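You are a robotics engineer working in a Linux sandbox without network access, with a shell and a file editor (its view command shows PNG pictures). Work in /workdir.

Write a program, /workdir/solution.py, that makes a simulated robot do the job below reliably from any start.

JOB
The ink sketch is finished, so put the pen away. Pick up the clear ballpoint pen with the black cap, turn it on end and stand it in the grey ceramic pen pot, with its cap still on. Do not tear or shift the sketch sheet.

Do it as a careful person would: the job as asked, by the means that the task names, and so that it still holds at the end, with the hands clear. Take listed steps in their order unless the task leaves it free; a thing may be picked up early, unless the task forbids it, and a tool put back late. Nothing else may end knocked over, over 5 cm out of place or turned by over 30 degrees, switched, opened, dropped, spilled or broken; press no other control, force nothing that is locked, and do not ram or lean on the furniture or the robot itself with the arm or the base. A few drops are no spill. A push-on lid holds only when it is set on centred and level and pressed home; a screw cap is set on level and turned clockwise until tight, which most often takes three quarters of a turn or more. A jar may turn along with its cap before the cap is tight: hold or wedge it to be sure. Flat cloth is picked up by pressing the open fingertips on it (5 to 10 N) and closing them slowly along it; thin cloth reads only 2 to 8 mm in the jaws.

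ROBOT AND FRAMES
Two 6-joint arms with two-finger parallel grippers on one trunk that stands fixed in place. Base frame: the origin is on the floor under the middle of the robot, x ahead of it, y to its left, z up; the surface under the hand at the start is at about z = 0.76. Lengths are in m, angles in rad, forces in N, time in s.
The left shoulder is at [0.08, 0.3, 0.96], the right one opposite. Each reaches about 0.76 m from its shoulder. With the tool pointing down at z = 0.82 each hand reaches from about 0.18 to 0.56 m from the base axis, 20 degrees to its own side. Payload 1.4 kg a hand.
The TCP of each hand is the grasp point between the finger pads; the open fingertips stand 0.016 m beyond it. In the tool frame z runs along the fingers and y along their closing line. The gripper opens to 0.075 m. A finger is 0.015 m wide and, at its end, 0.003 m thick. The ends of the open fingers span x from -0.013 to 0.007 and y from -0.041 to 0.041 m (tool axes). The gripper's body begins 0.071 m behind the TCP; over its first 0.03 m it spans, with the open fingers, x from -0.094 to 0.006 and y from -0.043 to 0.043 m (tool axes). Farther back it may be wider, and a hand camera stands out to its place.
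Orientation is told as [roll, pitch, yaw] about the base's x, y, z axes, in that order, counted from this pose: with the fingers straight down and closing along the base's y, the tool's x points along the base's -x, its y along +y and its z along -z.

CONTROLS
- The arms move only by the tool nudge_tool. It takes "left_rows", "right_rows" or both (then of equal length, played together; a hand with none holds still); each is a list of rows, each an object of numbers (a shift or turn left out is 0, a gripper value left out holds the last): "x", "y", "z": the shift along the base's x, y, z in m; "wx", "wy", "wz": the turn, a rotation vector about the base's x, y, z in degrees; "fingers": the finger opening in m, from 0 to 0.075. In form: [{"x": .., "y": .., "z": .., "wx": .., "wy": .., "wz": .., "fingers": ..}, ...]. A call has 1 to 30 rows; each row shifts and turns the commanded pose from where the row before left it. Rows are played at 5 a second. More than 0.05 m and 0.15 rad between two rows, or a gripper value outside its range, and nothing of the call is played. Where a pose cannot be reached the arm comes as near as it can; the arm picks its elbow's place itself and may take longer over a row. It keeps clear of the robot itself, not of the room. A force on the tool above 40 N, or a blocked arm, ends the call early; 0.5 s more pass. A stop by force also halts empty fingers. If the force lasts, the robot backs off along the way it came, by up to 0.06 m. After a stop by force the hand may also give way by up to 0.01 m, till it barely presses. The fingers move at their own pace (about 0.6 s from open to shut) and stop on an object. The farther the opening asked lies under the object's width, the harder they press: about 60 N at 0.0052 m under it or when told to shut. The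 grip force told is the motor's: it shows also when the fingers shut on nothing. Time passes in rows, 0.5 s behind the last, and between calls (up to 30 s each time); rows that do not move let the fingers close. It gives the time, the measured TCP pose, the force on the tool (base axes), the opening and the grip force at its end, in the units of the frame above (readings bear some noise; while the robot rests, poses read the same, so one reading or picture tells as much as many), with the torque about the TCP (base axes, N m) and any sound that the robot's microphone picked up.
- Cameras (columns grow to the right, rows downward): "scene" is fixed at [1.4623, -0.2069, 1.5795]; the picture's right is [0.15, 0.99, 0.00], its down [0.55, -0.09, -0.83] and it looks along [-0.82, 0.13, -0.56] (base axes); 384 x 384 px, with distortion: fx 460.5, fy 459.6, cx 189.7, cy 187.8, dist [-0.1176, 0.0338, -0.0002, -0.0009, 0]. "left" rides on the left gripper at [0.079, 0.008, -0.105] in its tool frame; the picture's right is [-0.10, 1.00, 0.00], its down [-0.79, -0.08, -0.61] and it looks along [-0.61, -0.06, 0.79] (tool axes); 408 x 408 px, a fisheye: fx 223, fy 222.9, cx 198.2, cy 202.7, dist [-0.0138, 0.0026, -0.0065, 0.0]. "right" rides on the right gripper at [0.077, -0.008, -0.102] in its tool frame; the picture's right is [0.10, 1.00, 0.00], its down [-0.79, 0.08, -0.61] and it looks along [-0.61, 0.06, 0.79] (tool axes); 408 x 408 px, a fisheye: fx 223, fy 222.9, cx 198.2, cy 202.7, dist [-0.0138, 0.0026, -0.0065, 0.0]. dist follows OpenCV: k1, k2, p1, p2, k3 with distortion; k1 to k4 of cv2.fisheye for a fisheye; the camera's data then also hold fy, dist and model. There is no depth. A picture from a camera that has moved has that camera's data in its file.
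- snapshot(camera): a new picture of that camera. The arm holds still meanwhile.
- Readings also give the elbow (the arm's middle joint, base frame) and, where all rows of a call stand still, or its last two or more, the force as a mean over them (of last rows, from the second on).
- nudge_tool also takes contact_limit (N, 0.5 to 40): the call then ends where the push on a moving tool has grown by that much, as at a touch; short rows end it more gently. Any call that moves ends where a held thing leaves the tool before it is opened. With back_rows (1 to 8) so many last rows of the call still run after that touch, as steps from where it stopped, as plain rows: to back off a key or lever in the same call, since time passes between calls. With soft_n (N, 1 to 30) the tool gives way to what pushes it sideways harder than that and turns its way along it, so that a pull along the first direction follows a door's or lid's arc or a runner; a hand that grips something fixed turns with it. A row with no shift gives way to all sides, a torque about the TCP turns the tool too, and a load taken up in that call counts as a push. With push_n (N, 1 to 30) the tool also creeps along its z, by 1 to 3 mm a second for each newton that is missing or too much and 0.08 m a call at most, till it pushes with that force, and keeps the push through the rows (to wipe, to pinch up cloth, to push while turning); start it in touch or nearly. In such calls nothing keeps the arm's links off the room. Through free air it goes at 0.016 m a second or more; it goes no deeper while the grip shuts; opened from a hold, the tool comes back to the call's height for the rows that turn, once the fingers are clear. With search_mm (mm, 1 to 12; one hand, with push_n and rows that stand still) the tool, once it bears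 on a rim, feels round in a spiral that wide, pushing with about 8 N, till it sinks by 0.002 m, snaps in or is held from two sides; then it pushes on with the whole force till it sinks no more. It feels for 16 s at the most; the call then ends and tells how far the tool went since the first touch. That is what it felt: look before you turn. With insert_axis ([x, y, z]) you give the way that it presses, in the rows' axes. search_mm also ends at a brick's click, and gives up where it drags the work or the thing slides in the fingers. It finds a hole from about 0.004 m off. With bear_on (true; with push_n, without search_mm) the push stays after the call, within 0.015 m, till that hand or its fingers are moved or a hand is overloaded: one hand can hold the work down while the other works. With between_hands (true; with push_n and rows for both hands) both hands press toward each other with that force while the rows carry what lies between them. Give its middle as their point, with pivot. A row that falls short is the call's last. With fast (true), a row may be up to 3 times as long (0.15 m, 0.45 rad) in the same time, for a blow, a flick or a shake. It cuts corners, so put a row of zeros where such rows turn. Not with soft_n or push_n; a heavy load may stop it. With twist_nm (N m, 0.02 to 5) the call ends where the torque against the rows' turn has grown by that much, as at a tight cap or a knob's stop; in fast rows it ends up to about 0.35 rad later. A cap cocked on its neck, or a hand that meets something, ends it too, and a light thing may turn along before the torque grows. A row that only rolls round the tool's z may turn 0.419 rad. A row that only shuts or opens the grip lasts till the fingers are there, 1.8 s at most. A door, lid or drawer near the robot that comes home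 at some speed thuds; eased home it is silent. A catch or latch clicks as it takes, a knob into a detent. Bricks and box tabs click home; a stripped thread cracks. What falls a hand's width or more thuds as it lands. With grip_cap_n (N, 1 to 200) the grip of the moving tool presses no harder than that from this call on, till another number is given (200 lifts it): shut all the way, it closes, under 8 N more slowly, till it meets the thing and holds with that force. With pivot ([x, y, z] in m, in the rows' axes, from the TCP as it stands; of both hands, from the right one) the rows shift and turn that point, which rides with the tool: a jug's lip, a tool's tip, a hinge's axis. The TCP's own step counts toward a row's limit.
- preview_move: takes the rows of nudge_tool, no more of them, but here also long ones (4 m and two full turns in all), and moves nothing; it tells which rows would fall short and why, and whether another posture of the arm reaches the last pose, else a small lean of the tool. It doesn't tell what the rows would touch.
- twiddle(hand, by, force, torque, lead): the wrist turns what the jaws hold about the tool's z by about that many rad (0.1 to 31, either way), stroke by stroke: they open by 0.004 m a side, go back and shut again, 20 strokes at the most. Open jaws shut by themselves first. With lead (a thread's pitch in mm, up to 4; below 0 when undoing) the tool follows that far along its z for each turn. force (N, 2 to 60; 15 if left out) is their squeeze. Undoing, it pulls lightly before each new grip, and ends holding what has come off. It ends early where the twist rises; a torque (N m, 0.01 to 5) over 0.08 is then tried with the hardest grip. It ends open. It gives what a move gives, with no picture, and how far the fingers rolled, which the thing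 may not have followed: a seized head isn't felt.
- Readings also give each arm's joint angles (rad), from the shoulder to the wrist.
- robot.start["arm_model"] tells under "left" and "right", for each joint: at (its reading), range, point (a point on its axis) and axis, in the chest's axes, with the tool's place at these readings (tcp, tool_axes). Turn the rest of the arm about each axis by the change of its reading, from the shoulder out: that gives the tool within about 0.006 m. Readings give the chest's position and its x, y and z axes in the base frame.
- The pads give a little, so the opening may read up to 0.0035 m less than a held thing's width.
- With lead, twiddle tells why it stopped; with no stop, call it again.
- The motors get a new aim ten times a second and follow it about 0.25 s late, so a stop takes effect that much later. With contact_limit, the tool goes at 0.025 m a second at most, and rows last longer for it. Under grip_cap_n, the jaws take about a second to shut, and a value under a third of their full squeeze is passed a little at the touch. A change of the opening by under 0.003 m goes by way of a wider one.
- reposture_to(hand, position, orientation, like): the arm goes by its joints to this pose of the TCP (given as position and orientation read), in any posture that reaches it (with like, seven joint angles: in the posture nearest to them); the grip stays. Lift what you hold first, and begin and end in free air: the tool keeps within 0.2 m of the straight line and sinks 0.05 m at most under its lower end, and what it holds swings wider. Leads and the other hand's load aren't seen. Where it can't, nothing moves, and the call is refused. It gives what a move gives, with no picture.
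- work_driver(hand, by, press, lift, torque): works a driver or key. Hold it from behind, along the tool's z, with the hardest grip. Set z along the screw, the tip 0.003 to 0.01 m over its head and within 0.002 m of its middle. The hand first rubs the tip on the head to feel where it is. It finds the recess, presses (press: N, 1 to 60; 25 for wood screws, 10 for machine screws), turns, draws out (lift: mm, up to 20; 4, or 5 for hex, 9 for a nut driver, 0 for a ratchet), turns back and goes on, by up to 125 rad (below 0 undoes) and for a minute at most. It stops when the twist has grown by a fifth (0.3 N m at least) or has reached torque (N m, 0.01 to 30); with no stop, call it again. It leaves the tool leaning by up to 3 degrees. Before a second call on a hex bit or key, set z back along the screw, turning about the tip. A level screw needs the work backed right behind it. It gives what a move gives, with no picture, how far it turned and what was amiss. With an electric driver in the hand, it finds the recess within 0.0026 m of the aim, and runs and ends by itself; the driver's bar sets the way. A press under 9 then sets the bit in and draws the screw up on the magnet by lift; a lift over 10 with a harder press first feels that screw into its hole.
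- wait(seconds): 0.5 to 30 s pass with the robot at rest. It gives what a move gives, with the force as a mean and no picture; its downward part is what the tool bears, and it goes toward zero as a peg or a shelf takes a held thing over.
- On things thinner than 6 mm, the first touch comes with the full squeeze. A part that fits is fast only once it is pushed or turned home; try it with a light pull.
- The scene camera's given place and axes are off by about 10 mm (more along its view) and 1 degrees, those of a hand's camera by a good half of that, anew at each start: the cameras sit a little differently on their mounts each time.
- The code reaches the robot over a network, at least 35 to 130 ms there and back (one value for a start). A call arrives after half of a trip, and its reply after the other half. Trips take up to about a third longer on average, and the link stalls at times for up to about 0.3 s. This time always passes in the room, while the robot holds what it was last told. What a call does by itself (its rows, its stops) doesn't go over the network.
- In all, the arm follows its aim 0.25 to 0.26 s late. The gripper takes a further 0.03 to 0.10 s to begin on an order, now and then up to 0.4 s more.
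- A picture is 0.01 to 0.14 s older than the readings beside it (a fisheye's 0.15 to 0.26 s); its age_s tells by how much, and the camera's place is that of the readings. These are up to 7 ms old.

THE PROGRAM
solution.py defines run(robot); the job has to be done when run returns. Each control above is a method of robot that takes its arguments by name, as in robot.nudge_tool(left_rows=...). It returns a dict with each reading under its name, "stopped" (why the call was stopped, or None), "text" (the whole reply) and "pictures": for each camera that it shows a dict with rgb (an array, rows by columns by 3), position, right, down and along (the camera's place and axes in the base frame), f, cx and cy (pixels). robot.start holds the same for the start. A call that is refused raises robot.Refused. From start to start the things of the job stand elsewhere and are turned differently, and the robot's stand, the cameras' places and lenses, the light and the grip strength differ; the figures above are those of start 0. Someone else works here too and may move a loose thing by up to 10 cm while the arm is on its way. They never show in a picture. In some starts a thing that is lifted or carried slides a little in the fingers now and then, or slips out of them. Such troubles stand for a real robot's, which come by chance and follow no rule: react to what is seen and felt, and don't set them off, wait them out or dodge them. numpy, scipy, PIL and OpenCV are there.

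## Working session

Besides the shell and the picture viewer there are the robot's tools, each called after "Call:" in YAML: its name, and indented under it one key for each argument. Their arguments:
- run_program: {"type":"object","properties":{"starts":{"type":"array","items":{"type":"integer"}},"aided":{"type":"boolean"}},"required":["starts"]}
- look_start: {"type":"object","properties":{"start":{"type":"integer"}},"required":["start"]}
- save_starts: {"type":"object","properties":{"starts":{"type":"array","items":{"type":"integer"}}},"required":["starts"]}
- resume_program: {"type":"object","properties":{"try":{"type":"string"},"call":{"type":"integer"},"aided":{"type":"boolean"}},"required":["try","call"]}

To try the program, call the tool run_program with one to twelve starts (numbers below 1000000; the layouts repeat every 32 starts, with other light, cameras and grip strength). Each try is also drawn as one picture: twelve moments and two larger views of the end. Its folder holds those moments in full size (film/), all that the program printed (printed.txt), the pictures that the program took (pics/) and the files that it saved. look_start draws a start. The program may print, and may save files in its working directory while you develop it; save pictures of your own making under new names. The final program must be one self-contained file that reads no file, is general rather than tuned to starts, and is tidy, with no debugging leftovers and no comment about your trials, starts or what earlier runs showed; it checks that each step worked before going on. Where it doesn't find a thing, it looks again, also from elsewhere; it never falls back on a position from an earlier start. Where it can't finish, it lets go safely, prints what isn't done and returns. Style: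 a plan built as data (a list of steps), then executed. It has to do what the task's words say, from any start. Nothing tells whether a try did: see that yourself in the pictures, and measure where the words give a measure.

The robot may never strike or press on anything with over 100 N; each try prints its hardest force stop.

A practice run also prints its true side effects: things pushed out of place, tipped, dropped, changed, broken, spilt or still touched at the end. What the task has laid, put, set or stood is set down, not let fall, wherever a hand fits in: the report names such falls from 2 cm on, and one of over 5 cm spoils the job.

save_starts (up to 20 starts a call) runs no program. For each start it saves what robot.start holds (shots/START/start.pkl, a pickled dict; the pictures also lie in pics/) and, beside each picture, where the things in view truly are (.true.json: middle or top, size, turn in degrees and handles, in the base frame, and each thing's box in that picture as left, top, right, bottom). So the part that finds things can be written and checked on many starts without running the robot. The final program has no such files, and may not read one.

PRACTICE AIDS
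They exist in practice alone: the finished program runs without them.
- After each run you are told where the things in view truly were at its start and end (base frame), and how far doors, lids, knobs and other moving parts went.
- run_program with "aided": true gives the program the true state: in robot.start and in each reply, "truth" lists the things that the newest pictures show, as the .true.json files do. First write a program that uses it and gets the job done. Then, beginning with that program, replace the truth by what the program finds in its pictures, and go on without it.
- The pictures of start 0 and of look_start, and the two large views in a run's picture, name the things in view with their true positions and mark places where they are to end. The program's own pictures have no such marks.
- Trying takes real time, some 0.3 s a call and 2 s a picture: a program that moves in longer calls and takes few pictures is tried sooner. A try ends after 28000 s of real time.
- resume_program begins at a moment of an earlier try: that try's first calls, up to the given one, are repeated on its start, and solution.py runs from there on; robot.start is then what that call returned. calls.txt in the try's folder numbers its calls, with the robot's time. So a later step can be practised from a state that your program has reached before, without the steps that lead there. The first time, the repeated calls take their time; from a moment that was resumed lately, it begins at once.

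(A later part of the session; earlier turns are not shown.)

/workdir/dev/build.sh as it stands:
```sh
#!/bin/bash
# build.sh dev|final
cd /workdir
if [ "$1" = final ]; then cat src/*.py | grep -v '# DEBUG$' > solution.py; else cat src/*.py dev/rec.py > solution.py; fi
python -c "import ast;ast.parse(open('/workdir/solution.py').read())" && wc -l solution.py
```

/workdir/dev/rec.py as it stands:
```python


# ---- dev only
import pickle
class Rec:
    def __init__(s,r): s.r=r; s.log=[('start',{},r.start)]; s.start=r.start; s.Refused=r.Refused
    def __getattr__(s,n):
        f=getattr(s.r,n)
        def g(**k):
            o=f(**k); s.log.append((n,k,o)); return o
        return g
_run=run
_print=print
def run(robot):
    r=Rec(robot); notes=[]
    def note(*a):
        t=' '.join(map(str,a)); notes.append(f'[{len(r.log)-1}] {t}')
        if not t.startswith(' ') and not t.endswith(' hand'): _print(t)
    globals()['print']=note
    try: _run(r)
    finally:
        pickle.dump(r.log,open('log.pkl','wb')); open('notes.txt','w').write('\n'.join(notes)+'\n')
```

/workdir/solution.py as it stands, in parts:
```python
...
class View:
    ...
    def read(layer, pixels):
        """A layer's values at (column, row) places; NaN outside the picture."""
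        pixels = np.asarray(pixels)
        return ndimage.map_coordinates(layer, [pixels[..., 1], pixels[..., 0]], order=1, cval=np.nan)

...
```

Call:
run_program:
  starts: [2,4,7,9,14,13,10,12]
  aided: true

```text
start 2: the program ran to its end; ended at 516 s after 407 calls; force stops 0; side effects: none; picture: runs/043_start2/film.png
truly, at the start (base frame, m): ballpoint pen middle [0.562, 0.141, 0.765], turned -51.0 degrees; pen pot middle [0.721, -0.24, 0.805], turned 167.0 degrees; model stand middle [0.569, 0.639, 0.43], turned 0.0 degrees; curtain ring middle [0.395, 0.435, 0.839], slid to -0.0 (shut 0.0, open -0.094); curtain ring middle [0.353, 0.435, 0.839], slid to -0.0 (shut 0.0, open -0.056); curtain ring middle [0.455, 0.435, 0.839], slid to 0.0 (shut 0.0, open -0.15); curtain ring middle [0.31, 0.435, 0.839], slid to -0.0 (shut 0.0, open -0.017); wing nut middle [0.383, -0.12, 0.816], turned 0.0 degrees; curtain ring middle [0.535, 0.435, 0.839], slid to 0.0 (shut 0.0, open -0.226); washer middle [0.383, -0.12, 0.804], turned 0.0 degrees; washer middle [0.383, -0.12, 0.802], turned 0.0 degrees; hex lock nut middle [0.383, -0.12, 0.797], turned 0.0 degrees; block magnet middle [0.51, 0.19, 0.763], turned 3.0 degrees; pen cap middle [0.534, 0.207, 0.766], turned -50.0 degrees; block magnet middle [0.514, -0.137, 0.763], turned 24.0 degrees; curtain ring middle [0.618, 0.435, 0.839], slid to 0.0 (shut 0.0, open -0.305)
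truly, at the end (base frame, m): ballpoint pen middle [0.439, -0.042, 0.765], turned -59.0 degrees; pen pot middle [0.721, -0.24, 0.805], turned 167.0 degrees; model stand middle [0.569, 0.639, 0.43], turned 0.0 degrees; pen cap middle [0.404, 0.02, 0.765], turned -59.0 degrees; wing nut middle [0.383, -0.12, 0.816], turned 0.0 degrees; washer middle [0.383, -0.12, 0.804], turned 0.0 degrees; washer middle [0.383, -0.12, 0.802], turned 0.0 degrees; hex lock nut middle [0.383, -0.12, 0.797], turned 0.0 degrees; block magnet middle [0.508, 0.031, 0.763], turned 76.0 degrees; block magnet middle [0.514, -0.137, 0.763], turned 24.0 degrees; curtain ring middle [0.395, 0.435, 0.839], slid to -0.0 (shut 0.0, open -0.094); sketch sheet middle [0.625, 0.025, 0.76], its own corners [[0.511, -0.15, 0.76], [0.75, -0.15, 0.76], [0.75, 0.2, 0.76], [0.5, 0.2, 0.76]], 100% lying open; block magnet middle [0.51, 0.189, 0.763], turned 3.0 degrees; curtain ring middle [0.455, 0.435, 0.839], slid to 0.0 (shut 0.0, open -0.15); curtain ring middle [0.535, 0.435, 0.839], slid to 0.0 (shut 0.0, open -0.226); push pin middle [0.746, -0.145, 0.773], turned 0.0 degrees
truly, parts that move: curtain ring slides from 0 (shut) to -94 (open) mm: -0 at the start, -0 to -0 on the way, -0 at the end; curtain ring slides from 0 (shut) to -56 (open) mm: -0 at the start, -0 to -0 on the way, -0 at the end; curtain ring slides from 0 (shut) to -150 (open) mm: 0 at the start, 0 to 0 on the way, 0 at the end; curtain ring slides from 0 (shut) to -17 (open) mm: -0 at the start, -0 to -0 on the way, -0 at the end; curtain ring slides from 0 (shut) to -226 (open) mm: 0 at the start, 0 to 0 on the way, 0 at the end; curtain ring slides from 0 (shut) to -305 (open) mm: 0 at the start, 0 to 0 on the way, 0 at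 the end; model turntable turns from 0 (shut) to 90 (open) degrees: 0 at the start, 0 to 0 on the way, 0 at the end; curtain ring slides from 0 (shut) to -379 (open) mm: 0 at the start, 0 to 0 on the way, 0 at the end
FAULT margin:0:2.5
setback: [(90, 22, 0.0066, False), (90, 25, 0.0069, False), (90, 28, 0.0066, False), (90, 30, 0.0069, False), (90, 32, 0.0066, False), (90, 35, 0.0072, False)]
the pen stands in the pot

start 4: the program ran to its end; ended at 276 s after 217 calls; force stops 0; side effects: none; picture: runs/043_start4/film.png
truly, at the start (base frame, m): ballpoint pen middle [0.462, 0.141, 0.765], turned -51.0 degrees; pen pot middle [0.504, -0.363, 0.805], turned -61.0 degrees; model stand middle [0.469, 0.639, 0.43], turned 0.0 degrees; curtain ring middle [0.435, 0.435, 0.839], slid to 0.0 (shut 0.0, open -0.226); curtain ring middle [0.355, 0.435, 0.839], slid to 0.0 (shut 0.0, open -0.15); pen cap middle [0.434, 0.207, 0.766], turned -50.0 degrees; block magnet middle [0.41, 0.19, 0.763], turned 3.0 degrees; curtain ring middle [0.295, 0.435, 0.839], slid to -0.0 (shut 0.0, open -0.094); curtain ring middle [0.518, 0.435, 0.839], slid to 0.0 (shut 0.0, open -0.305); curtain ring middle [0.253, 0.435, 0.839], slid to -0.0 (shut 0.0, open -0.056); block magnet middle [0.414, -0.137, 0.763], turned 24.0 degrees; wing nut middle [0.283, -0.12, 0.816], turned 0.0 degrees; washer middle [0.283, -0.12, 0.804], turned 0.0 degrees; washer middle [0.283, -0.12, 0.802], turned 0.0 degrees; hex lock nut middle [0.283, -0.12, 0.797], turned 0.0 degrees; curtain ring middle [0.596, 0.435, 0.839], slid to 0.0 (shut 0.0, open -0.379)
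truly, at the end (base frame, m): ballpoint pen middle [0.347, -0.043, 0.765], turned -78.0 degrees; pen pot middle [0.504, -0.363, 0.805], turned -61.0 degrees; model stand middle [0.469, 0.639, 0.43], turned 0.0 degrees; pen cap middle [0.334, 0.028, 0.765], turned -78.0 degrees; block magnet middle [0.408, 0.031, 0.763], turned 76.0 degrees; hex lock nut middle [0.283, -0.12, 0.797], turned 0.0 degrees; washer middle [0.283, -0.12, 0.802], turned 0.0 degrees; washer middle [0.283, -0.12, 0.804], turned 0.0 degrees; wing nut middle [0.283, -0.12, 0.816], turned 0.0 degrees; block magnet middle [0.414, -0.137, 0.763], turned 24.0 degrees; sketch sheet middle [0.525, 0.025, 0.76], its own corners [[0.411, -0.15, 0.76], [0.65, -0.15, 0.76], [0.65, 0.2, 0.76], [0.4, 0.2, 0.76]], 100% lying open; block magnet middle [0.41, 0.189, 0.763], turned 3.0 degrees; push pin middle [0.646, -0.145, 0.773], turned 0.0 degrees; pebble middle [0.445, 0.665, 0.917], turned 40.0 degrees; model turntable middle [0.4, 0.699, 0.901], turned to 0.0 degrees (shut 0.0, open 90.0); plaster wedge middle [0.664, 0.552, 0.897], turned 15.0 degrees
truly, parts that move: curtain ring slides from 0 (shut) to -226 (open) mm: 0 at the start, 0 to 0 on the way, 0 at the end; curtain ring slides from 0 (shut) to -150 (open) mm: 0 at the start, 0 to 0 on the way, 0 at the end; curtain ring slides from 0 (shut) to -94 (open) mm: -0 at the start, -0 to -0 on the way, -0 at the end; curtain ring slides from 0 (shut) to -305 (open) mm: 0 at the start, 0 to 0 on the way, 0 at the end; curtain ring slides from 0 (shut) to -56 (open) mm: -0 at the start, -0 to -0 on the way, -0 at the end; curtain ring slides from 0 (shut) to -379 (open) mm: 0 at the start, 0 to 0 on the way, 0 at the end; model turntable turns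 from 0 (shut) to 90 (open) degrees: 0 at the start, 0 to 0 on the way, 0 at the end; curtain ring slides from 0 (shut) to -439 (open) mm: 0 at the start, 0 to 0 on the way, 0 at the end
FAULT margin:0:2.5
setback: [(90, 22, 0.0065, False), (90, 25, 0.0065, False), 'the pen does not lie as planned']
the pen stands in the pot

start 7: the program ran to its end; ended at 502 s after 409 calls; force stops 0; side effects: none; picture: runs/043_start7/film.png
truly, at the start (base frame, m): ballpoint pen middle [0.512, 0.141, 0.765], turned -51.0 degrees; pen pot middle [0.475, -0.31, 0.805], turned 47.0 degrees; model stand middle [0.519, 0.639, 0.43], turned 0.0 degrees; curtain ring middle [0.405, 0.435, 0.839], slid to 0.0 (shut 0.0, open -0.15); curtain ring middle [0.345, 0.435, 0.839], slid to -0.0 (shut 0.0, open -0.094); curtain ring middle [0.485, 0.435, 0.839], slid to 0.0 (shut 0.0, open -0.226); curtain ring middle [0.303, 0.435, 0.839], slid to -0.0 (shut 0.0, open -0.056); pen cap middle [0.484, 0.207, 0.766], turned -50.0 degrees; block magnet middle [0.46, 0.19, 0.763], turned 3.0 degrees; curtain ring middle [0.26, 0.435, 0.839], slid to -0.0 (shut 0.0, open -0.017); wing nut middle [0.333, -0.12, 0.816], turned 0.0 degrees; washer middle [0.333, -0.12, 0.804], turned 0.0 degrees; washer middle [0.333, -0.12, 0.802], turned 0.0 degrees; hex lock nut middle [0.333, -0.12, 0.797], turned 0.0 degrees; block magnet middle [0.464, -0.137, 0.763], turned 24.0 degrees; curtain ring middle [0.568, 0.435, 0.839], slid to 0.0 (shut 0.0, open -0.305)
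truly, at the end (base frame, m): ballpoint pen middle [0.385, -0.083, 0.765], turned -72.0 degrees; pen pot middle [0.475, -0.31, 0.805], turned 47.0 degrees; model stand middle [0.519, 0.639, 0.43], turned 0.0 degrees; wing nut middle [0.333, -0.12, 0.816], turned 0.0 degrees; washer middle [0.333, -0.12, 0.804], turned 0.0 degrees; washer middle [0.333, -0.12, 0.802], turned 0.0 degrees; hex lock nut middle [0.333, -0.12, 0.797], turned 0.0 degrees; pen cap middle [0.364, -0.014, 0.765], turned -72.0 degrees; block magnet middle [0.464, -0.137, 0.763], turned 24.0 degrees; block magnet middle [0.458, 0.031, 0.763], turned 76.0 degrees; curtain ring middle [0.345, 0.435, 0.839], slid to -0.0 (shut 0.0, open -0.094); curtain ring middle [0.405, 0.435, 0.839], slid to 0.0 (shut 0.0, open -0.15); sketch sheet middle [0.575, 0.025, 0.76], its own corners [[0.461, -0.15, 0.76], [0.7, -0.15, 0.76], [0.7, 0.2, 0.76], [0.45, 0.2, 0.76]], 100% lying open; curtain ring middle [0.485, 0.435, 0.839], slid to 0.0 (shut 0.0, open -0.226); block magnet middle [0.46, 0.189, 0.763], turned 3.0 degrees; curtain ring middle [0.568, 0.435, 0.839], slid to 0.0 (shut 0.0, open -0.305)
truly, parts that move: curtain ring slides from 0 (shut) to -150 (open) mm: 0 at the start, 0 to 0 on the way, 0 at the end; curtain ring slides from 0 (shut) to -94 (open) mm: -0 at the start, -0 to -0 on the way, -0 at the end; curtain ring slides from 0 (shut) to -226 (open) mm: 0 at the start, 0 to 0 on the way, 0 at the end; curtain ring slides from 0 (shut) to -56 (open) mm: -0 at the start, -0 to -0 on the way, -0 at the end; curtain ring slides from 0 (shut) to -17 (open) mm: -0 at the start, -0 to -0 on the way, -0 at the end; curtain ring slides from 0 (shut) to -305 (open) mm: 0 at the start, 0 to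 0 on the way, 0 at the end; curtain ring slides from 0 (shut) to -379 (open) mm: 0 at the start, 0 to 0 on the way, 0 at the end; curtain ring slides from 0 (shut) to -439 (open) mm: 0 at the start, 0 to 0 on the way, 0 at the end
FAULT margin:0:2.5
setback: [(90, 22, 0.0065, False), (90, 25, 0.0066, False), (90, 28, 0.0068, False), (90, 30, 0.0068, False), (90, 32, 0.0065, False), (90, 35, 0.0066, False)]
the pen stands in the pot

start 9: the program ran to its end; ended at 493 s after 369 calls; force stops 0; side effects: none; picture: runs/043_start9/film.png
truly, at the start (base frame, m): ballpoint pen middle [0.512, 0.091, 0.765], turned -51.0 degrees; pen pot middle [0.482, -0.375, 0.805], turned 1.0 degrees; model stand middle [0.519, 0.589, 0.43], turned 0.0 degrees; curtain ring middle [0.405, 0.385, 0.839], slid to 0.0 (shut 0.0, open -0.15); curtain ring middle [0.345, 0.385, 0.839], slid to -0.0 (shut 0.0, open -0.094); curtain ring middle [0.303, 0.385, 0.839], slid to -0.0 (shut 0.0, open -0.056); wing nut middle [0.333, -0.17, 0.816], turned 0.0 degrees; curtain ring middle [0.26, 0.385, 0.839], slid to -0.0 (shut 0.0, open -0.017); washer middle [0.333, -0.17, 0.804], turned 0.0 degrees; washer middle [0.333, -0.17, 0.802], turned 0.0 degrees; hex lock nut middle [0.333, -0.17, 0.797], turned 0.0 degrees; block magnet middle [0.464, -0.187, 0.763], turned 24.0 degrees; curtain ring middle [0.568, 0.385, 0.839], slid to 0.0 (shut 0.0, open -0.305); pen cap middle [0.484, 0.157, 0.766], turned -50.0 degrees; block magnet middle [0.46, 0.14, 0.763], turned 3.0 degrees; curtain ring middle [0.646, 0.385, 0.839], slid to 0.0 (shut 0.0, open -0.379)
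truly, at the end (base frame, m): ballpoint pen middle [0.366, -0.047, 0.764], turned -68.0 degrees; pen pot middle [0.482, -0.375, 0.805], turned 1.0 degrees; model stand middle [0.519, 0.589, 0.43], turned 0.0 degrees; pen cap middle [0.339, 0.02, 0.765], turned -68.0 degrees; block magnet middle [0.458, -0.019, 0.763], turned 76.0 degrees; hex lock nut middle [0.333, -0.17, 0.797], turned 0.0 degrees; washer middle [0.333, -0.17, 0.802], turned 0.0 degrees; washer middle [0.333, -0.17, 0.804], turned 0.0 degrees; wing nut middle [0.333, -0.17, 0.816], turned 0.0 degrees; block magnet middle [0.46, 0.139, 0.763], turned 3.0 degrees; block magnet middle [0.464, -0.187, 0.763], turned 24.0 degrees; sketch sheet middle [0.575, -0.025, 0.76], its own corners [[0.461, -0.2, 0.76], [0.7, -0.2, 0.76], [0.7, 0.15, 0.76], [0.45, 0.15, 0.76]], 100% lying open; pebble middle [0.495, 0.615, 0.917], turned 40.0 degrees; model turntable middle [0.45, 0.649, 0.901], turned to 0.0 degrees (shut 0.0, open 90.0); plaster cube middle [0.42, 0.685, 0.937], turned 25.0 degrees; push pin middle [0.696, -0.195, 0.773], turned 0.0 degrees
truly, parts that move: curtain ring slides from 0 (shut) to -150 (open) mm: 0 at the start, 0 to 0 on the way, 0 at the end; curtain ring slides from 0 (shut) to -94 (open) mm: -0 at the start, -0 to -0 on the way, -0 at the end; curtain ring slides from 0 (shut) to -56 (open) mm: -0 at the start, -0 to -0 on the way, -0 at the end; curtain ring slides from 0 (shut) to -17 (open) mm: -0 at the start, -0 to -0 on the way, -0 at the end; curtain ring slides from 0 (shut) to -305 (open) mm: 0 at the start, 0 to 0 on the way, 0 at the end; curtain ring slides from 0 (shut) to -379 (open) mm: 0 at the start, 0 to 0 on the way, 0 at the end; curtain ring slides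 from 0 (shut) to -226 (open) mm: 0 at the start, 0 to 0 on the way, 0 at the end; model turntable turns from 0 (shut) to 90 (open) degrees: 0 at the start, 0 to 0 on the way, 0 at the end
FAULT margin:0:2.5
setback: [(90, 22, 0.0065, False), (90, 25, 0.0068, False), (90, 28, 0.0068, False), (90, 30, 0.0065, False), (90, 32, 0.0065, False), 'the pen is not where it was seen']
the pen stands in the pot

start 14: the program ran to its end; ended at 102 s after 71 calls; force stops 0; side effects: none; picture: runs/043_start14/film.png
truly, at the start (base frame, m): ballpoint pen middle [0.562, 0.091, 0.765], turned -51.0 degrees; pen pot middle [0.492, -0.267, 0.805], turned 98.0 degrees; model stand middle [0.569, 0.589, 0.43], turned 0.0 degrees; curtain ring middle [0.395, 0.385, 0.839], slid to -0.0 (shut 0.0, open -0.094); curtain ring middle [0.353, 0.385, 0.839], slid to -0.0 (shut 0.0, open -0.056); curtain ring middle [0.455, 0.385, 0.839], slid to 0.0 (shut 0.0, open -0.15); curtain ring middle [0.31, 0.385, 0.839], slid to -0.0 (shut 0.0, open -0.017); wing nut middle [0.383, -0.17, 0.816], turned 0.0 degrees; washer middle [0.383, -0.17, 0.804], turned 0.0 degrees; washer middle [0.383, -0.17, 0.802], turned 0.0 degrees; hex lock nut middle [0.383, -0.17, 0.797], turned 0.0 degrees; curtain ring middle [0.535, 0.385, 0.839], slid to 0.0 (shut 0.0, open -0.226); block magnet middle [0.514, -0.187, 0.763], turned 24.0 degrees; pen cap middle [0.534, 0.157, 0.766], turned -50.0 degrees; block magnet middle [0.51, 0.14, 0.763], turned 3.0 degrees; curtain ring middle [0.618, 0.385, 0.839], slid to 0.0 (shut 0.0, open -0.305)
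truly, at the end (base frame, m): ballpoint pen middle [0.427, -0.01, 0.764], turned -61.0 degrees; pen pot middle [0.492, -0.267, 0.805], turned 98.0 degrees; model stand middle [0.569, 0.589, 0.43], turned 0.0 degrees; pen cap middle [0.393, 0.053, 0.765], turned -61.0 degrees; block magnet middle [0.508, -0.019, 0.763], turned 76.0 degrees; wing nut middle [0.383, -0.17, 0.816], turned 0.0 degrees; washer middle [0.383, -0.17, 0.804], turned 0.0 degrees; washer middle [0.383, -0.17, 0.802], turned 0.0 degrees; hex lock nut middle [0.383, -0.17, 0.797], turned 0.0 degrees; curtain ring middle [0.31, 0.385, 0.839], slid to -0.0 (shut 0.0, open -0.017); curtain ring middle [0.353, 0.385, 0.839], slid to -0.0 (shut 0.0, open -0.056); block magnet middle [0.51, 0.139, 0.763], turned 3.0 degrees; curtain ring middle [0.395, 0.385, 0.839], slid to -0.0 (shut 0.0, open -0.094); block magnet middle [0.514, -0.187, 0.763], turned 24.0 degrees; sketch sheet middle [0.625, -0.025, 0.76], its own corners [[0.511, -0.2, 0.76], [0.75, -0.2, 0.76], [0.75, 0.15, 0.76], [0.5, 0.15, 0.76]], 100% lying open; curtain ring middle [0.455, 0.385, 0.839], slid to 0.0 (shut 0.0, open -0.15)
truly, parts that move: curtain ring slides from 0 (shut) to -94 (open) mm: -0 at the start, -0 to -0 on the way, -0 at the end; curtain ring slides from 0 (shut) to -56 (open) mm: -0 at the start, -0 to -0 on the way, -0 at the end; curtain ring slides from 0 (shut) to -150 (open) mm: 0 at the start, 0 to 0 on the way, 0 at the end; curtain ring slides from 0 (shut) to -17 (open) mm: -0 at the start, -0 to -0 on the way, -0 at the end; curtain ring slides from 0 (shut) to -226 (open) mm: 0 at the start, 0 to 0 on the way, 0 at the end; curtain ring slides from 0 (shut) to -305 (open) mm: 0 at the start, 0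 to 0 on the way, 0 at the end; model turntable turns from 0 (shut) to 90 (open) degrees: 0 at the start, 0 to 0 on the way, 0 at the end; curtain ring slides from 0 (shut) to -379 (open) mm: 0 at the start, 0 to 0 on the way, 0 at the end
FAULT margin:0:2.5
setback: ['the pen does not lie as planned']
the pen stands in the pot

start 13: the program ran to its end; ended at 493 s after 424 calls; force stops 0; side effects: pen/cap came off; picture: runs/043_start13/film.png
truly, at the start (base frame, m): ballpoint pen middle [0.512, 0.141, 0.765], turned -51.0 degrees; pen pot middle [0.473, -0.343, 0.805], turned -21.0 degrees; model stand middle [0.519, 0.639, 0.43], turned 0.0 degrees; curtain ring middle [0.405, 0.435, 0.839], slid to 0.0 (shut 0.0, open -0.15); curtain ring middle [0.345, 0.435, 0.839], slid to -0.0 (shut 0.0, open -0.094); curtain ring middle [0.485, 0.435, 0.839], slid to 0.0 (shut 0.0, open -0.226); pen cap middle [0.484, 0.207, 0.766], turned -50.0 degrees; curtain ring middle [0.303, 0.435, 0.839], slid to -0.0 (shut 0.0, open -0.056); block magnet middle [0.46, 0.19, 0.763], turned 3.0 degrees; curtain ring middle [0.26, 0.435, 0.839], slid to -0.0 (shut 0.0, open -0.017); wing nut middle [0.333, -0.12, 0.816], turned 0.0 degrees; washer middle [0.333, -0.12, 0.804], turned 0.0 degrees; washer middle [0.333, -0.12, 0.802], turned 0.0 degrees; hex lock nut middle [0.333, -0.12, 0.797], turned 0.0 degrees; block magnet middle [0.464, -0.137, 0.763], turned 24.0 degrees; curtain ring middle [0.568, 0.435, 0.839], slid to 0.0 (shut 0.0, open -0.305)
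truly, at the end (base frame, m): ballpoint pen middle [0.381, -0.115, 0.764], turned -74.0 degrees; pen pot middle [0.473, -0.343, 0.805], turned -21.0 degrees; model stand middle [0.519, 0.639, 0.43], turned 0.0 degrees; wing nut middle [0.333, -0.12, 0.816], turned 0.0 degrees; washer middle [0.333, -0.12, 0.804], turned 0.0 degrees; washer middle [0.333, -0.12, 0.802], turned 0.0 degrees; hex lock nut middle [0.333, -0.12, 0.797], turned 0.0 degrees; pen cap middle [0.361, -0.042, 0.765], turned -74.0 degrees; block magnet middle [0.464, -0.137, 0.763], turned 24.0 degrees; block magnet middle [0.458, 0.031, 0.763], turned 76.0 degrees; curtain ring middle [0.345, 0.435, 0.839], slid to -0.0 (shut 0.0, open -0.094); curtain ring middle [0.405, 0.435, 0.839], slid to 0.0 (shut 0.0, open -0.15); sketch sheet middle [0.575, 0.025, 0.76], its own corners [[0.461, -0.15, 0.76], [0.7, -0.15, 0.76], [0.7, 0.2, 0.76], [0.45, 0.2, 0.76]], 100% lying open; curtain ring middle [0.485, 0.435, 0.839], slid to 0.0 (shut 0.0, open -0.226); block magnet middle [0.46, 0.189, 0.763], turned 3.0 degrees; curtain ring middle [0.568, 0.435, 0.839], slid to 0.0 (shut 0.0, open -0.305)
truly, parts that move: curtain ring slides from 0 (shut) to -150 (open) mm: 0 at the start, 0 to 0 on the way, 0 at the end; curtain ring slides from 0 (shut) to -94 (open) mm: -0 at the start, -0 to -0 on the way, -0 at the end; curtain ring slides from 0 (shut) to -226 (open) mm: 0 at the start, 0 to 0 on the way, 0 at the end; curtain ring slides from 0 (shut) to -56 (open) mm: -0 at the start, -0 to -0 on the way, -0 at the end; curtain ring slides from 0 (shut) to -17 (open) mm: -0 at the start, -0 to -0 on the way, -0 at the end; curtain ring slides from 0 (shut) to -305 (open) mm: 0 at the start, 0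 to 0 on the way, 0 at the end; model turntable turns from 0 (shut) to 90 (open) degrees: 0 at the start, 0 to 0 on the way, 0 at the end; curtain ring slides from 0 (shut) to -379 (open) mm: 0 at the start, 0 to 0 on the way, 0 at the end
FAULT margin:3:0
setback: [(93, 20, 0.0067, False), (96, 20, 0.0067, False), (99, 20, 0.0067, False), (102, 20, 0.0067, False), (105, 20, 0.0064, False), (108, 20, 0.007, False)]
the pen stands in the pot; not done: its cap was heard to come loose

start 10: the program ran to its end; ended at 473 s after 366 calls; force stops 0; side effects: pen is still touched; pen/cap is still touched; picture: runs/043_start10/film.png
truly, at the start (base frame, m): ballpoint pen middle [0.562, 0.141, 0.765], turned -51.0 degrees; pen pot middle [0.464, -0.223, 0.805], turned 158.0 degrees; model stand middle [0.569, 0.639, 0.43], turned 0.0 degrees; curtain ring middle [0.395, 0.435, 0.839], slid to -0.0 (shut 0.0, open -0.094); curtain ring middle [0.353, 0.435, 0.839], slid to -0.0 (shut 0.0, open -0.056); curtain ring middle [0.455, 0.435, 0.839], slid to 0.0 (shut 0.0, open -0.15); curtain ring middle [0.31, 0.435, 0.839], slid to -0.0 (shut 0.0, open -0.017); wing nut middle [0.383, -0.12, 0.816], turned 0.0 degrees; block magnet middle [0.51, 0.19, 0.763], turned 3.0 degrees; washer middle [0.383, -0.12, 0.804], turned 0.0 degrees; washer middle [0.383, -0.12, 0.802], turned 0.0 degrees; pen cap middle [0.534, 0.207, 0.766], turned -50.0 degrees; hex lock nut middle [0.383, -0.12, 0.797], turned 0.0 degrees; block magnet middle [0.514, -0.137, 0.763], turned 24.0 degrees; curtain ring middle [0.618, 0.435, 0.839], slid to 0.0 (shut 0.0, open -0.305); block magnet middle [0.507, 0.031, 0.763], turned 76.0 degrees
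truly, at the end (base frame, m): ballpoint pen middle [0.404, -0.003, 0.798], turned 49.0 degrees; pen pot middle [0.464, -0.223, 0.805], turned 158.0 degrees; model stand middle [0.569, 0.639, 0.43], turned 0.0 degrees; pen cap middle [0.36, 0.057, 0.798], turned -147.0 degrees; block magnet middle [0.508, 0.031, 0.763], turned 76.0 degrees; wing nut middle [0.383, -0.12, 0.816], turned 0.0 degrees; washer middle [0.383, -0.12, 0.804], turned 0.0 degrees; washer middle [0.383, -0.12, 0.802], turned 0.0 degrees; hex lock nut middle [0.383, -0.12, 0.797], turned 0.0 degrees; curtain ring middle [0.31, 0.435, 0.839], slid to -0.0 (shut 0.0, open -0.017); curtain ring middle [0.353, 0.435, 0.839], slid to -0.0 (shut 0.0, open -0.056); block magnet middle [0.51, 0.189, 0.763], turned 3.0 degrees; curtain ring middle [0.395, 0.435, 0.839], slid to -0.0 (shut 0.0, open -0.094); block magnet middle [0.514, -0.137, 0.763], turned 24.0 degrees; curtain ring middle [0.455, 0.435, 0.839], slid to 0.0 (shut 0.0, open -0.15); sketch sheet middle [0.625, 0.025, 0.76], its own corners [[0.511, -0.15, 0.76], [0.75, -0.15, 0.76], [0.75, 0.2, 0.76], [0.5, 0.2, 0.76]], 100% lying open
truly, parts that move: curtain ring slides from 0 (shut) to -94 (open) mm: -0 at the start, -0 to -0 on the way, -0 at the end; curtain ring slides from 0 (shut) to -56 (open) mm: -0 at the start, -0 to -0 on the way, -0 at the end; curtain ring slides from 0 (shut) to -150 (open) mm: 0 at the start, 0 to 0 on the way, 0 at the end; curtain ring slides from 0 (shut) to -17 (open) mm: -0 at the start, -0 to -0 on the way, -0 at the end; curtain ring slides from 0 (shut) to -305 (open) mm: 0 at the start, 0 to 0 on the way, 0 at the end; curtain ring slides from 0 (shut) to -226 (open) mm: 0 at the start, 0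 to 0 on the way, 0 at the end; model turntable turns from 0 (shut) to 90 (open) degrees: 0 at the start, 0 to 0 on the way, 0 at the end; curtain ring slides from 0 (shut) to -379 (open) mm: 0 at the start, 0 to 0 on the way, 0 at the end
FAULT margin:3:0
setback: [(93, 20, 0.0064, False), (96, 20, 0.0064, False), (99, 20, 0.0064, False), (102, 20, 0.0068, False), (105, 20, 0.0064, True)]
the pen stands in the pot; not done: its cap was heard to come loose

start 12: the program ran to its end; ended at 348 s after 289 calls; force stops 0; side effects: pen is still touched; pen/cap is still touched; picture: runs/043_start12/film.png
truly, at the start (base frame, m): ballpoint pen middle [0.462, 0.141, 0.765], turned -51.0 degrees; pen pot middle [0.51, -0.233, 0.805], turned 53.0 degrees; model stand middle [0.469, 0.639, 0.43], turned 0.0 degrees; curtain ring middle [0.435, 0.435, 0.839], slid to 0.0 (shut 0.0, open -0.226); curtain ring middle [0.355, 0.435, 0.839], slid to 0.0 (shut 0.0, open -0.15); pen cap middle [0.434, 0.207, 0.766], turned -50.0 degrees; block magnet middle [0.41, 0.19, 0.763], turned 3.0 degrees; curtain ring middle [0.295, 0.435, 0.839], slid to -0.0 (shut 0.0, open -0.094); curtain ring middle [0.253, 0.435, 0.839], slid to -0.0 (shut 0.0, open -0.056); block magnet middle [0.414, -0.137, 0.763], turned 24.0 degrees; wing nut middle [0.283, -0.12, 0.816], turned 0.0 degrees; washer middle [0.283, -0.12, 0.804], turned 0.0 degrees; washer middle [0.283, -0.12, 0.802], turned 0.0 degrees; hex lock nut middle [0.283, -0.12, 0.797], turned 0.0 degrees; curtain ring middle [0.596, 0.435, 0.839], slid to 0.0 (shut 0.0, open -0.379); push pin middle [0.645, 0.197, 0.773], turned 0.0 degrees
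truly, at the end (base frame, m): ballpoint pen middle [0.336, -0.021, 0.802], turned 45.0 degrees; pen pot middle [0.51, -0.233, 0.805], turned 53.0 degrees; model stand middle [0.469, 0.639, 0.43], turned 0.0 degrees; pen cap middle [0.31, 0.047, 0.801], turned -30.0 degrees; block magnet middle [0.408, 0.031, 0.763], turned 76.0 degrees; wing nut middle [0.283, -0.12, 0.816], turned 0.0 degrees; washer middle [0.283, -0.12, 0.804], turned 0.0 degrees; washer middle [0.283, -0.12, 0.802], turned 0.0 degrees; hex lock nut middle [0.283, -0.12, 0.797], turned 0.0 degrees; block magnet middle [0.414, -0.137, 0.763], turned 24.0 degrees; block magnet middle [0.41, 0.189, 0.763], turned 3.0 degrees; curtain ring middle [0.355, 0.435, 0.839], slid to 0.0 (shut 0.0, open -0.15); sketch sheet middle [0.525, 0.025, 0.76], its own corners [[0.411, -0.15, 0.76], [0.65, -0.15, 0.76], [0.65, 0.2, 0.76], [0.4, 0.2, 0.76]], 100% lying open; curtain ring middle [0.253, 0.435, 0.839], slid to -0.0 (shut 0.0, open -0.056); curtain ring middle [0.435, 0.435, 0.839], slid to 0.0 (shut 0.0, open -0.226); push pin middle [0.646, -0.145, 0.773], turned 0.0 degrees
truly, parts that move: curtain ring slides from 0 (shut) to -226 (open) mm: 0 at the start, 0 to 0 on the way, 0 at the end; curtain ring slides from 0 (shut) to -150 (open) mm: 0 at the start, 0 to 0 on the way, 0 at the end; curtain ring slides from 0 (shut) to -94 (open) mm: -0 at the start, -0 to -0 on the way, -0 at the end; curtain ring slides from 0 (shut) to -56 (open) mm: -0 at the start, -0 to -0 on the way, -0 at the end; curtain ring slides from 0 (shut) to -379 (open) mm: 0 at the start, 0 to 0 on the way, 0 at the end; curtain ring slides from 0 (shut) to -439 (open) mm: 0 at the start, 0 to 0 on the way, 0 at the end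; curtain ring slides from 0 (shut) to -305 (open) mm: 0 at the start, 0 to 0 on the way, 0 at the end; model turntable turns from 0 (shut) to 90 (open) degrees: 0 at the start, 0 to 0 on the way, 0 at the end
FAULT margin:3:0
setback: [(93, 20, 0.0065, False), (96, 20, 0.0065, False), (99, 20, 0.0068, False), (102, 20, 0.0065, True)]
the pen stands in the pot; not done: its cap was heard to come loose
```

```bash
cd /workdir; dev/build.sh final; cp solution.py /tmp/solution_044.py; rm -rf /tmp/src_044; cp -r src /tmp/src_044
grep -nE "DEBUG|open\(|pickle|truth|FAULT|inject|\btrial|\bstart [0-9]|earlier run|import " solution.py; awk 'length>120' solution.py | wc -l; python -m pyflakes solution.py 2>&1 | head
python - <<'E'
import ast,re,collections
s=open('/workdir/solution.py').read(); t=ast.parse(s)
words=collections.Counter(re.findall(r'[A-Za-z_]\w*',s))
names=set()
for n in ast.walk(t):
    if isinstance(n,(ast.FunctionDef,ast.ClassDef)): names.add(n.name)
    if isinstance(n,ast.Name) and isinstance(n.ctx,ast.Store): names.add(n.id)
    if isinstance(n,ast.Attribute) and isinstance(n.ctx,ast.Store): names.add(n.attr)
print('once:',[n for n in names if words[n]<2])
for f in ast.walk(t):
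    if isinstance(f,ast.FunctionDef):
        st={n.id for n in ast.walk(f) if isinstance(n,ast.Name) and isinstance(n.ctx,ast.Store)}|{a.arg for a in f.args.args}
        ld={n.id for n in ast.walk(f) if isinstance(n,ast.Name) and isinstance(n.ctx,ast.Load)}
        u=st-ld-{'_','self'}
        if u: print(f.name,u)
E
python -c "
import random; random.seed(44)
L=list(range(32)); random.shuffle(L)
N=[32*random.randrange(17000,21000)+l for l in L]; print(N[:11],N[11:22],N[22:]); print(L)"; ls runs | sed 's/.*start//' | sort -n | uniq | awk '$1>540000 && $1<680000' | tr '\n' ' '
```

```text
1252 solution.py
8:from collections import namedtuple
10:import cv2
11:import numpy as np
12:from scipy import ndimage
13:from scipy.optimize import least_squares
14:from scipy.spatial.transform import Rotation
0
python3.13: No module named pyflakes
once: []
[558657, 610996, 553182, 621134, 556397, 579389, 669666, 585327, 558140, 667622, 625962] [651716, 671083, 581960, 548600, 589177, 594579, 556565, 606546, 606431, 664183, 568960] [568713, 561031, 577868, 641925, 576483, 645787, 550454, 549681, 632304, 669914]
[1, 20, 30, 14, 13, 29, 2, 15, 28, 6, 10, 4, 11, 8, 24, 25, 19, 21, 18, 31, 23, 0, 9, 7, 12, 5, 3, 27, 22, 17, 16, 26]
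593700 
```

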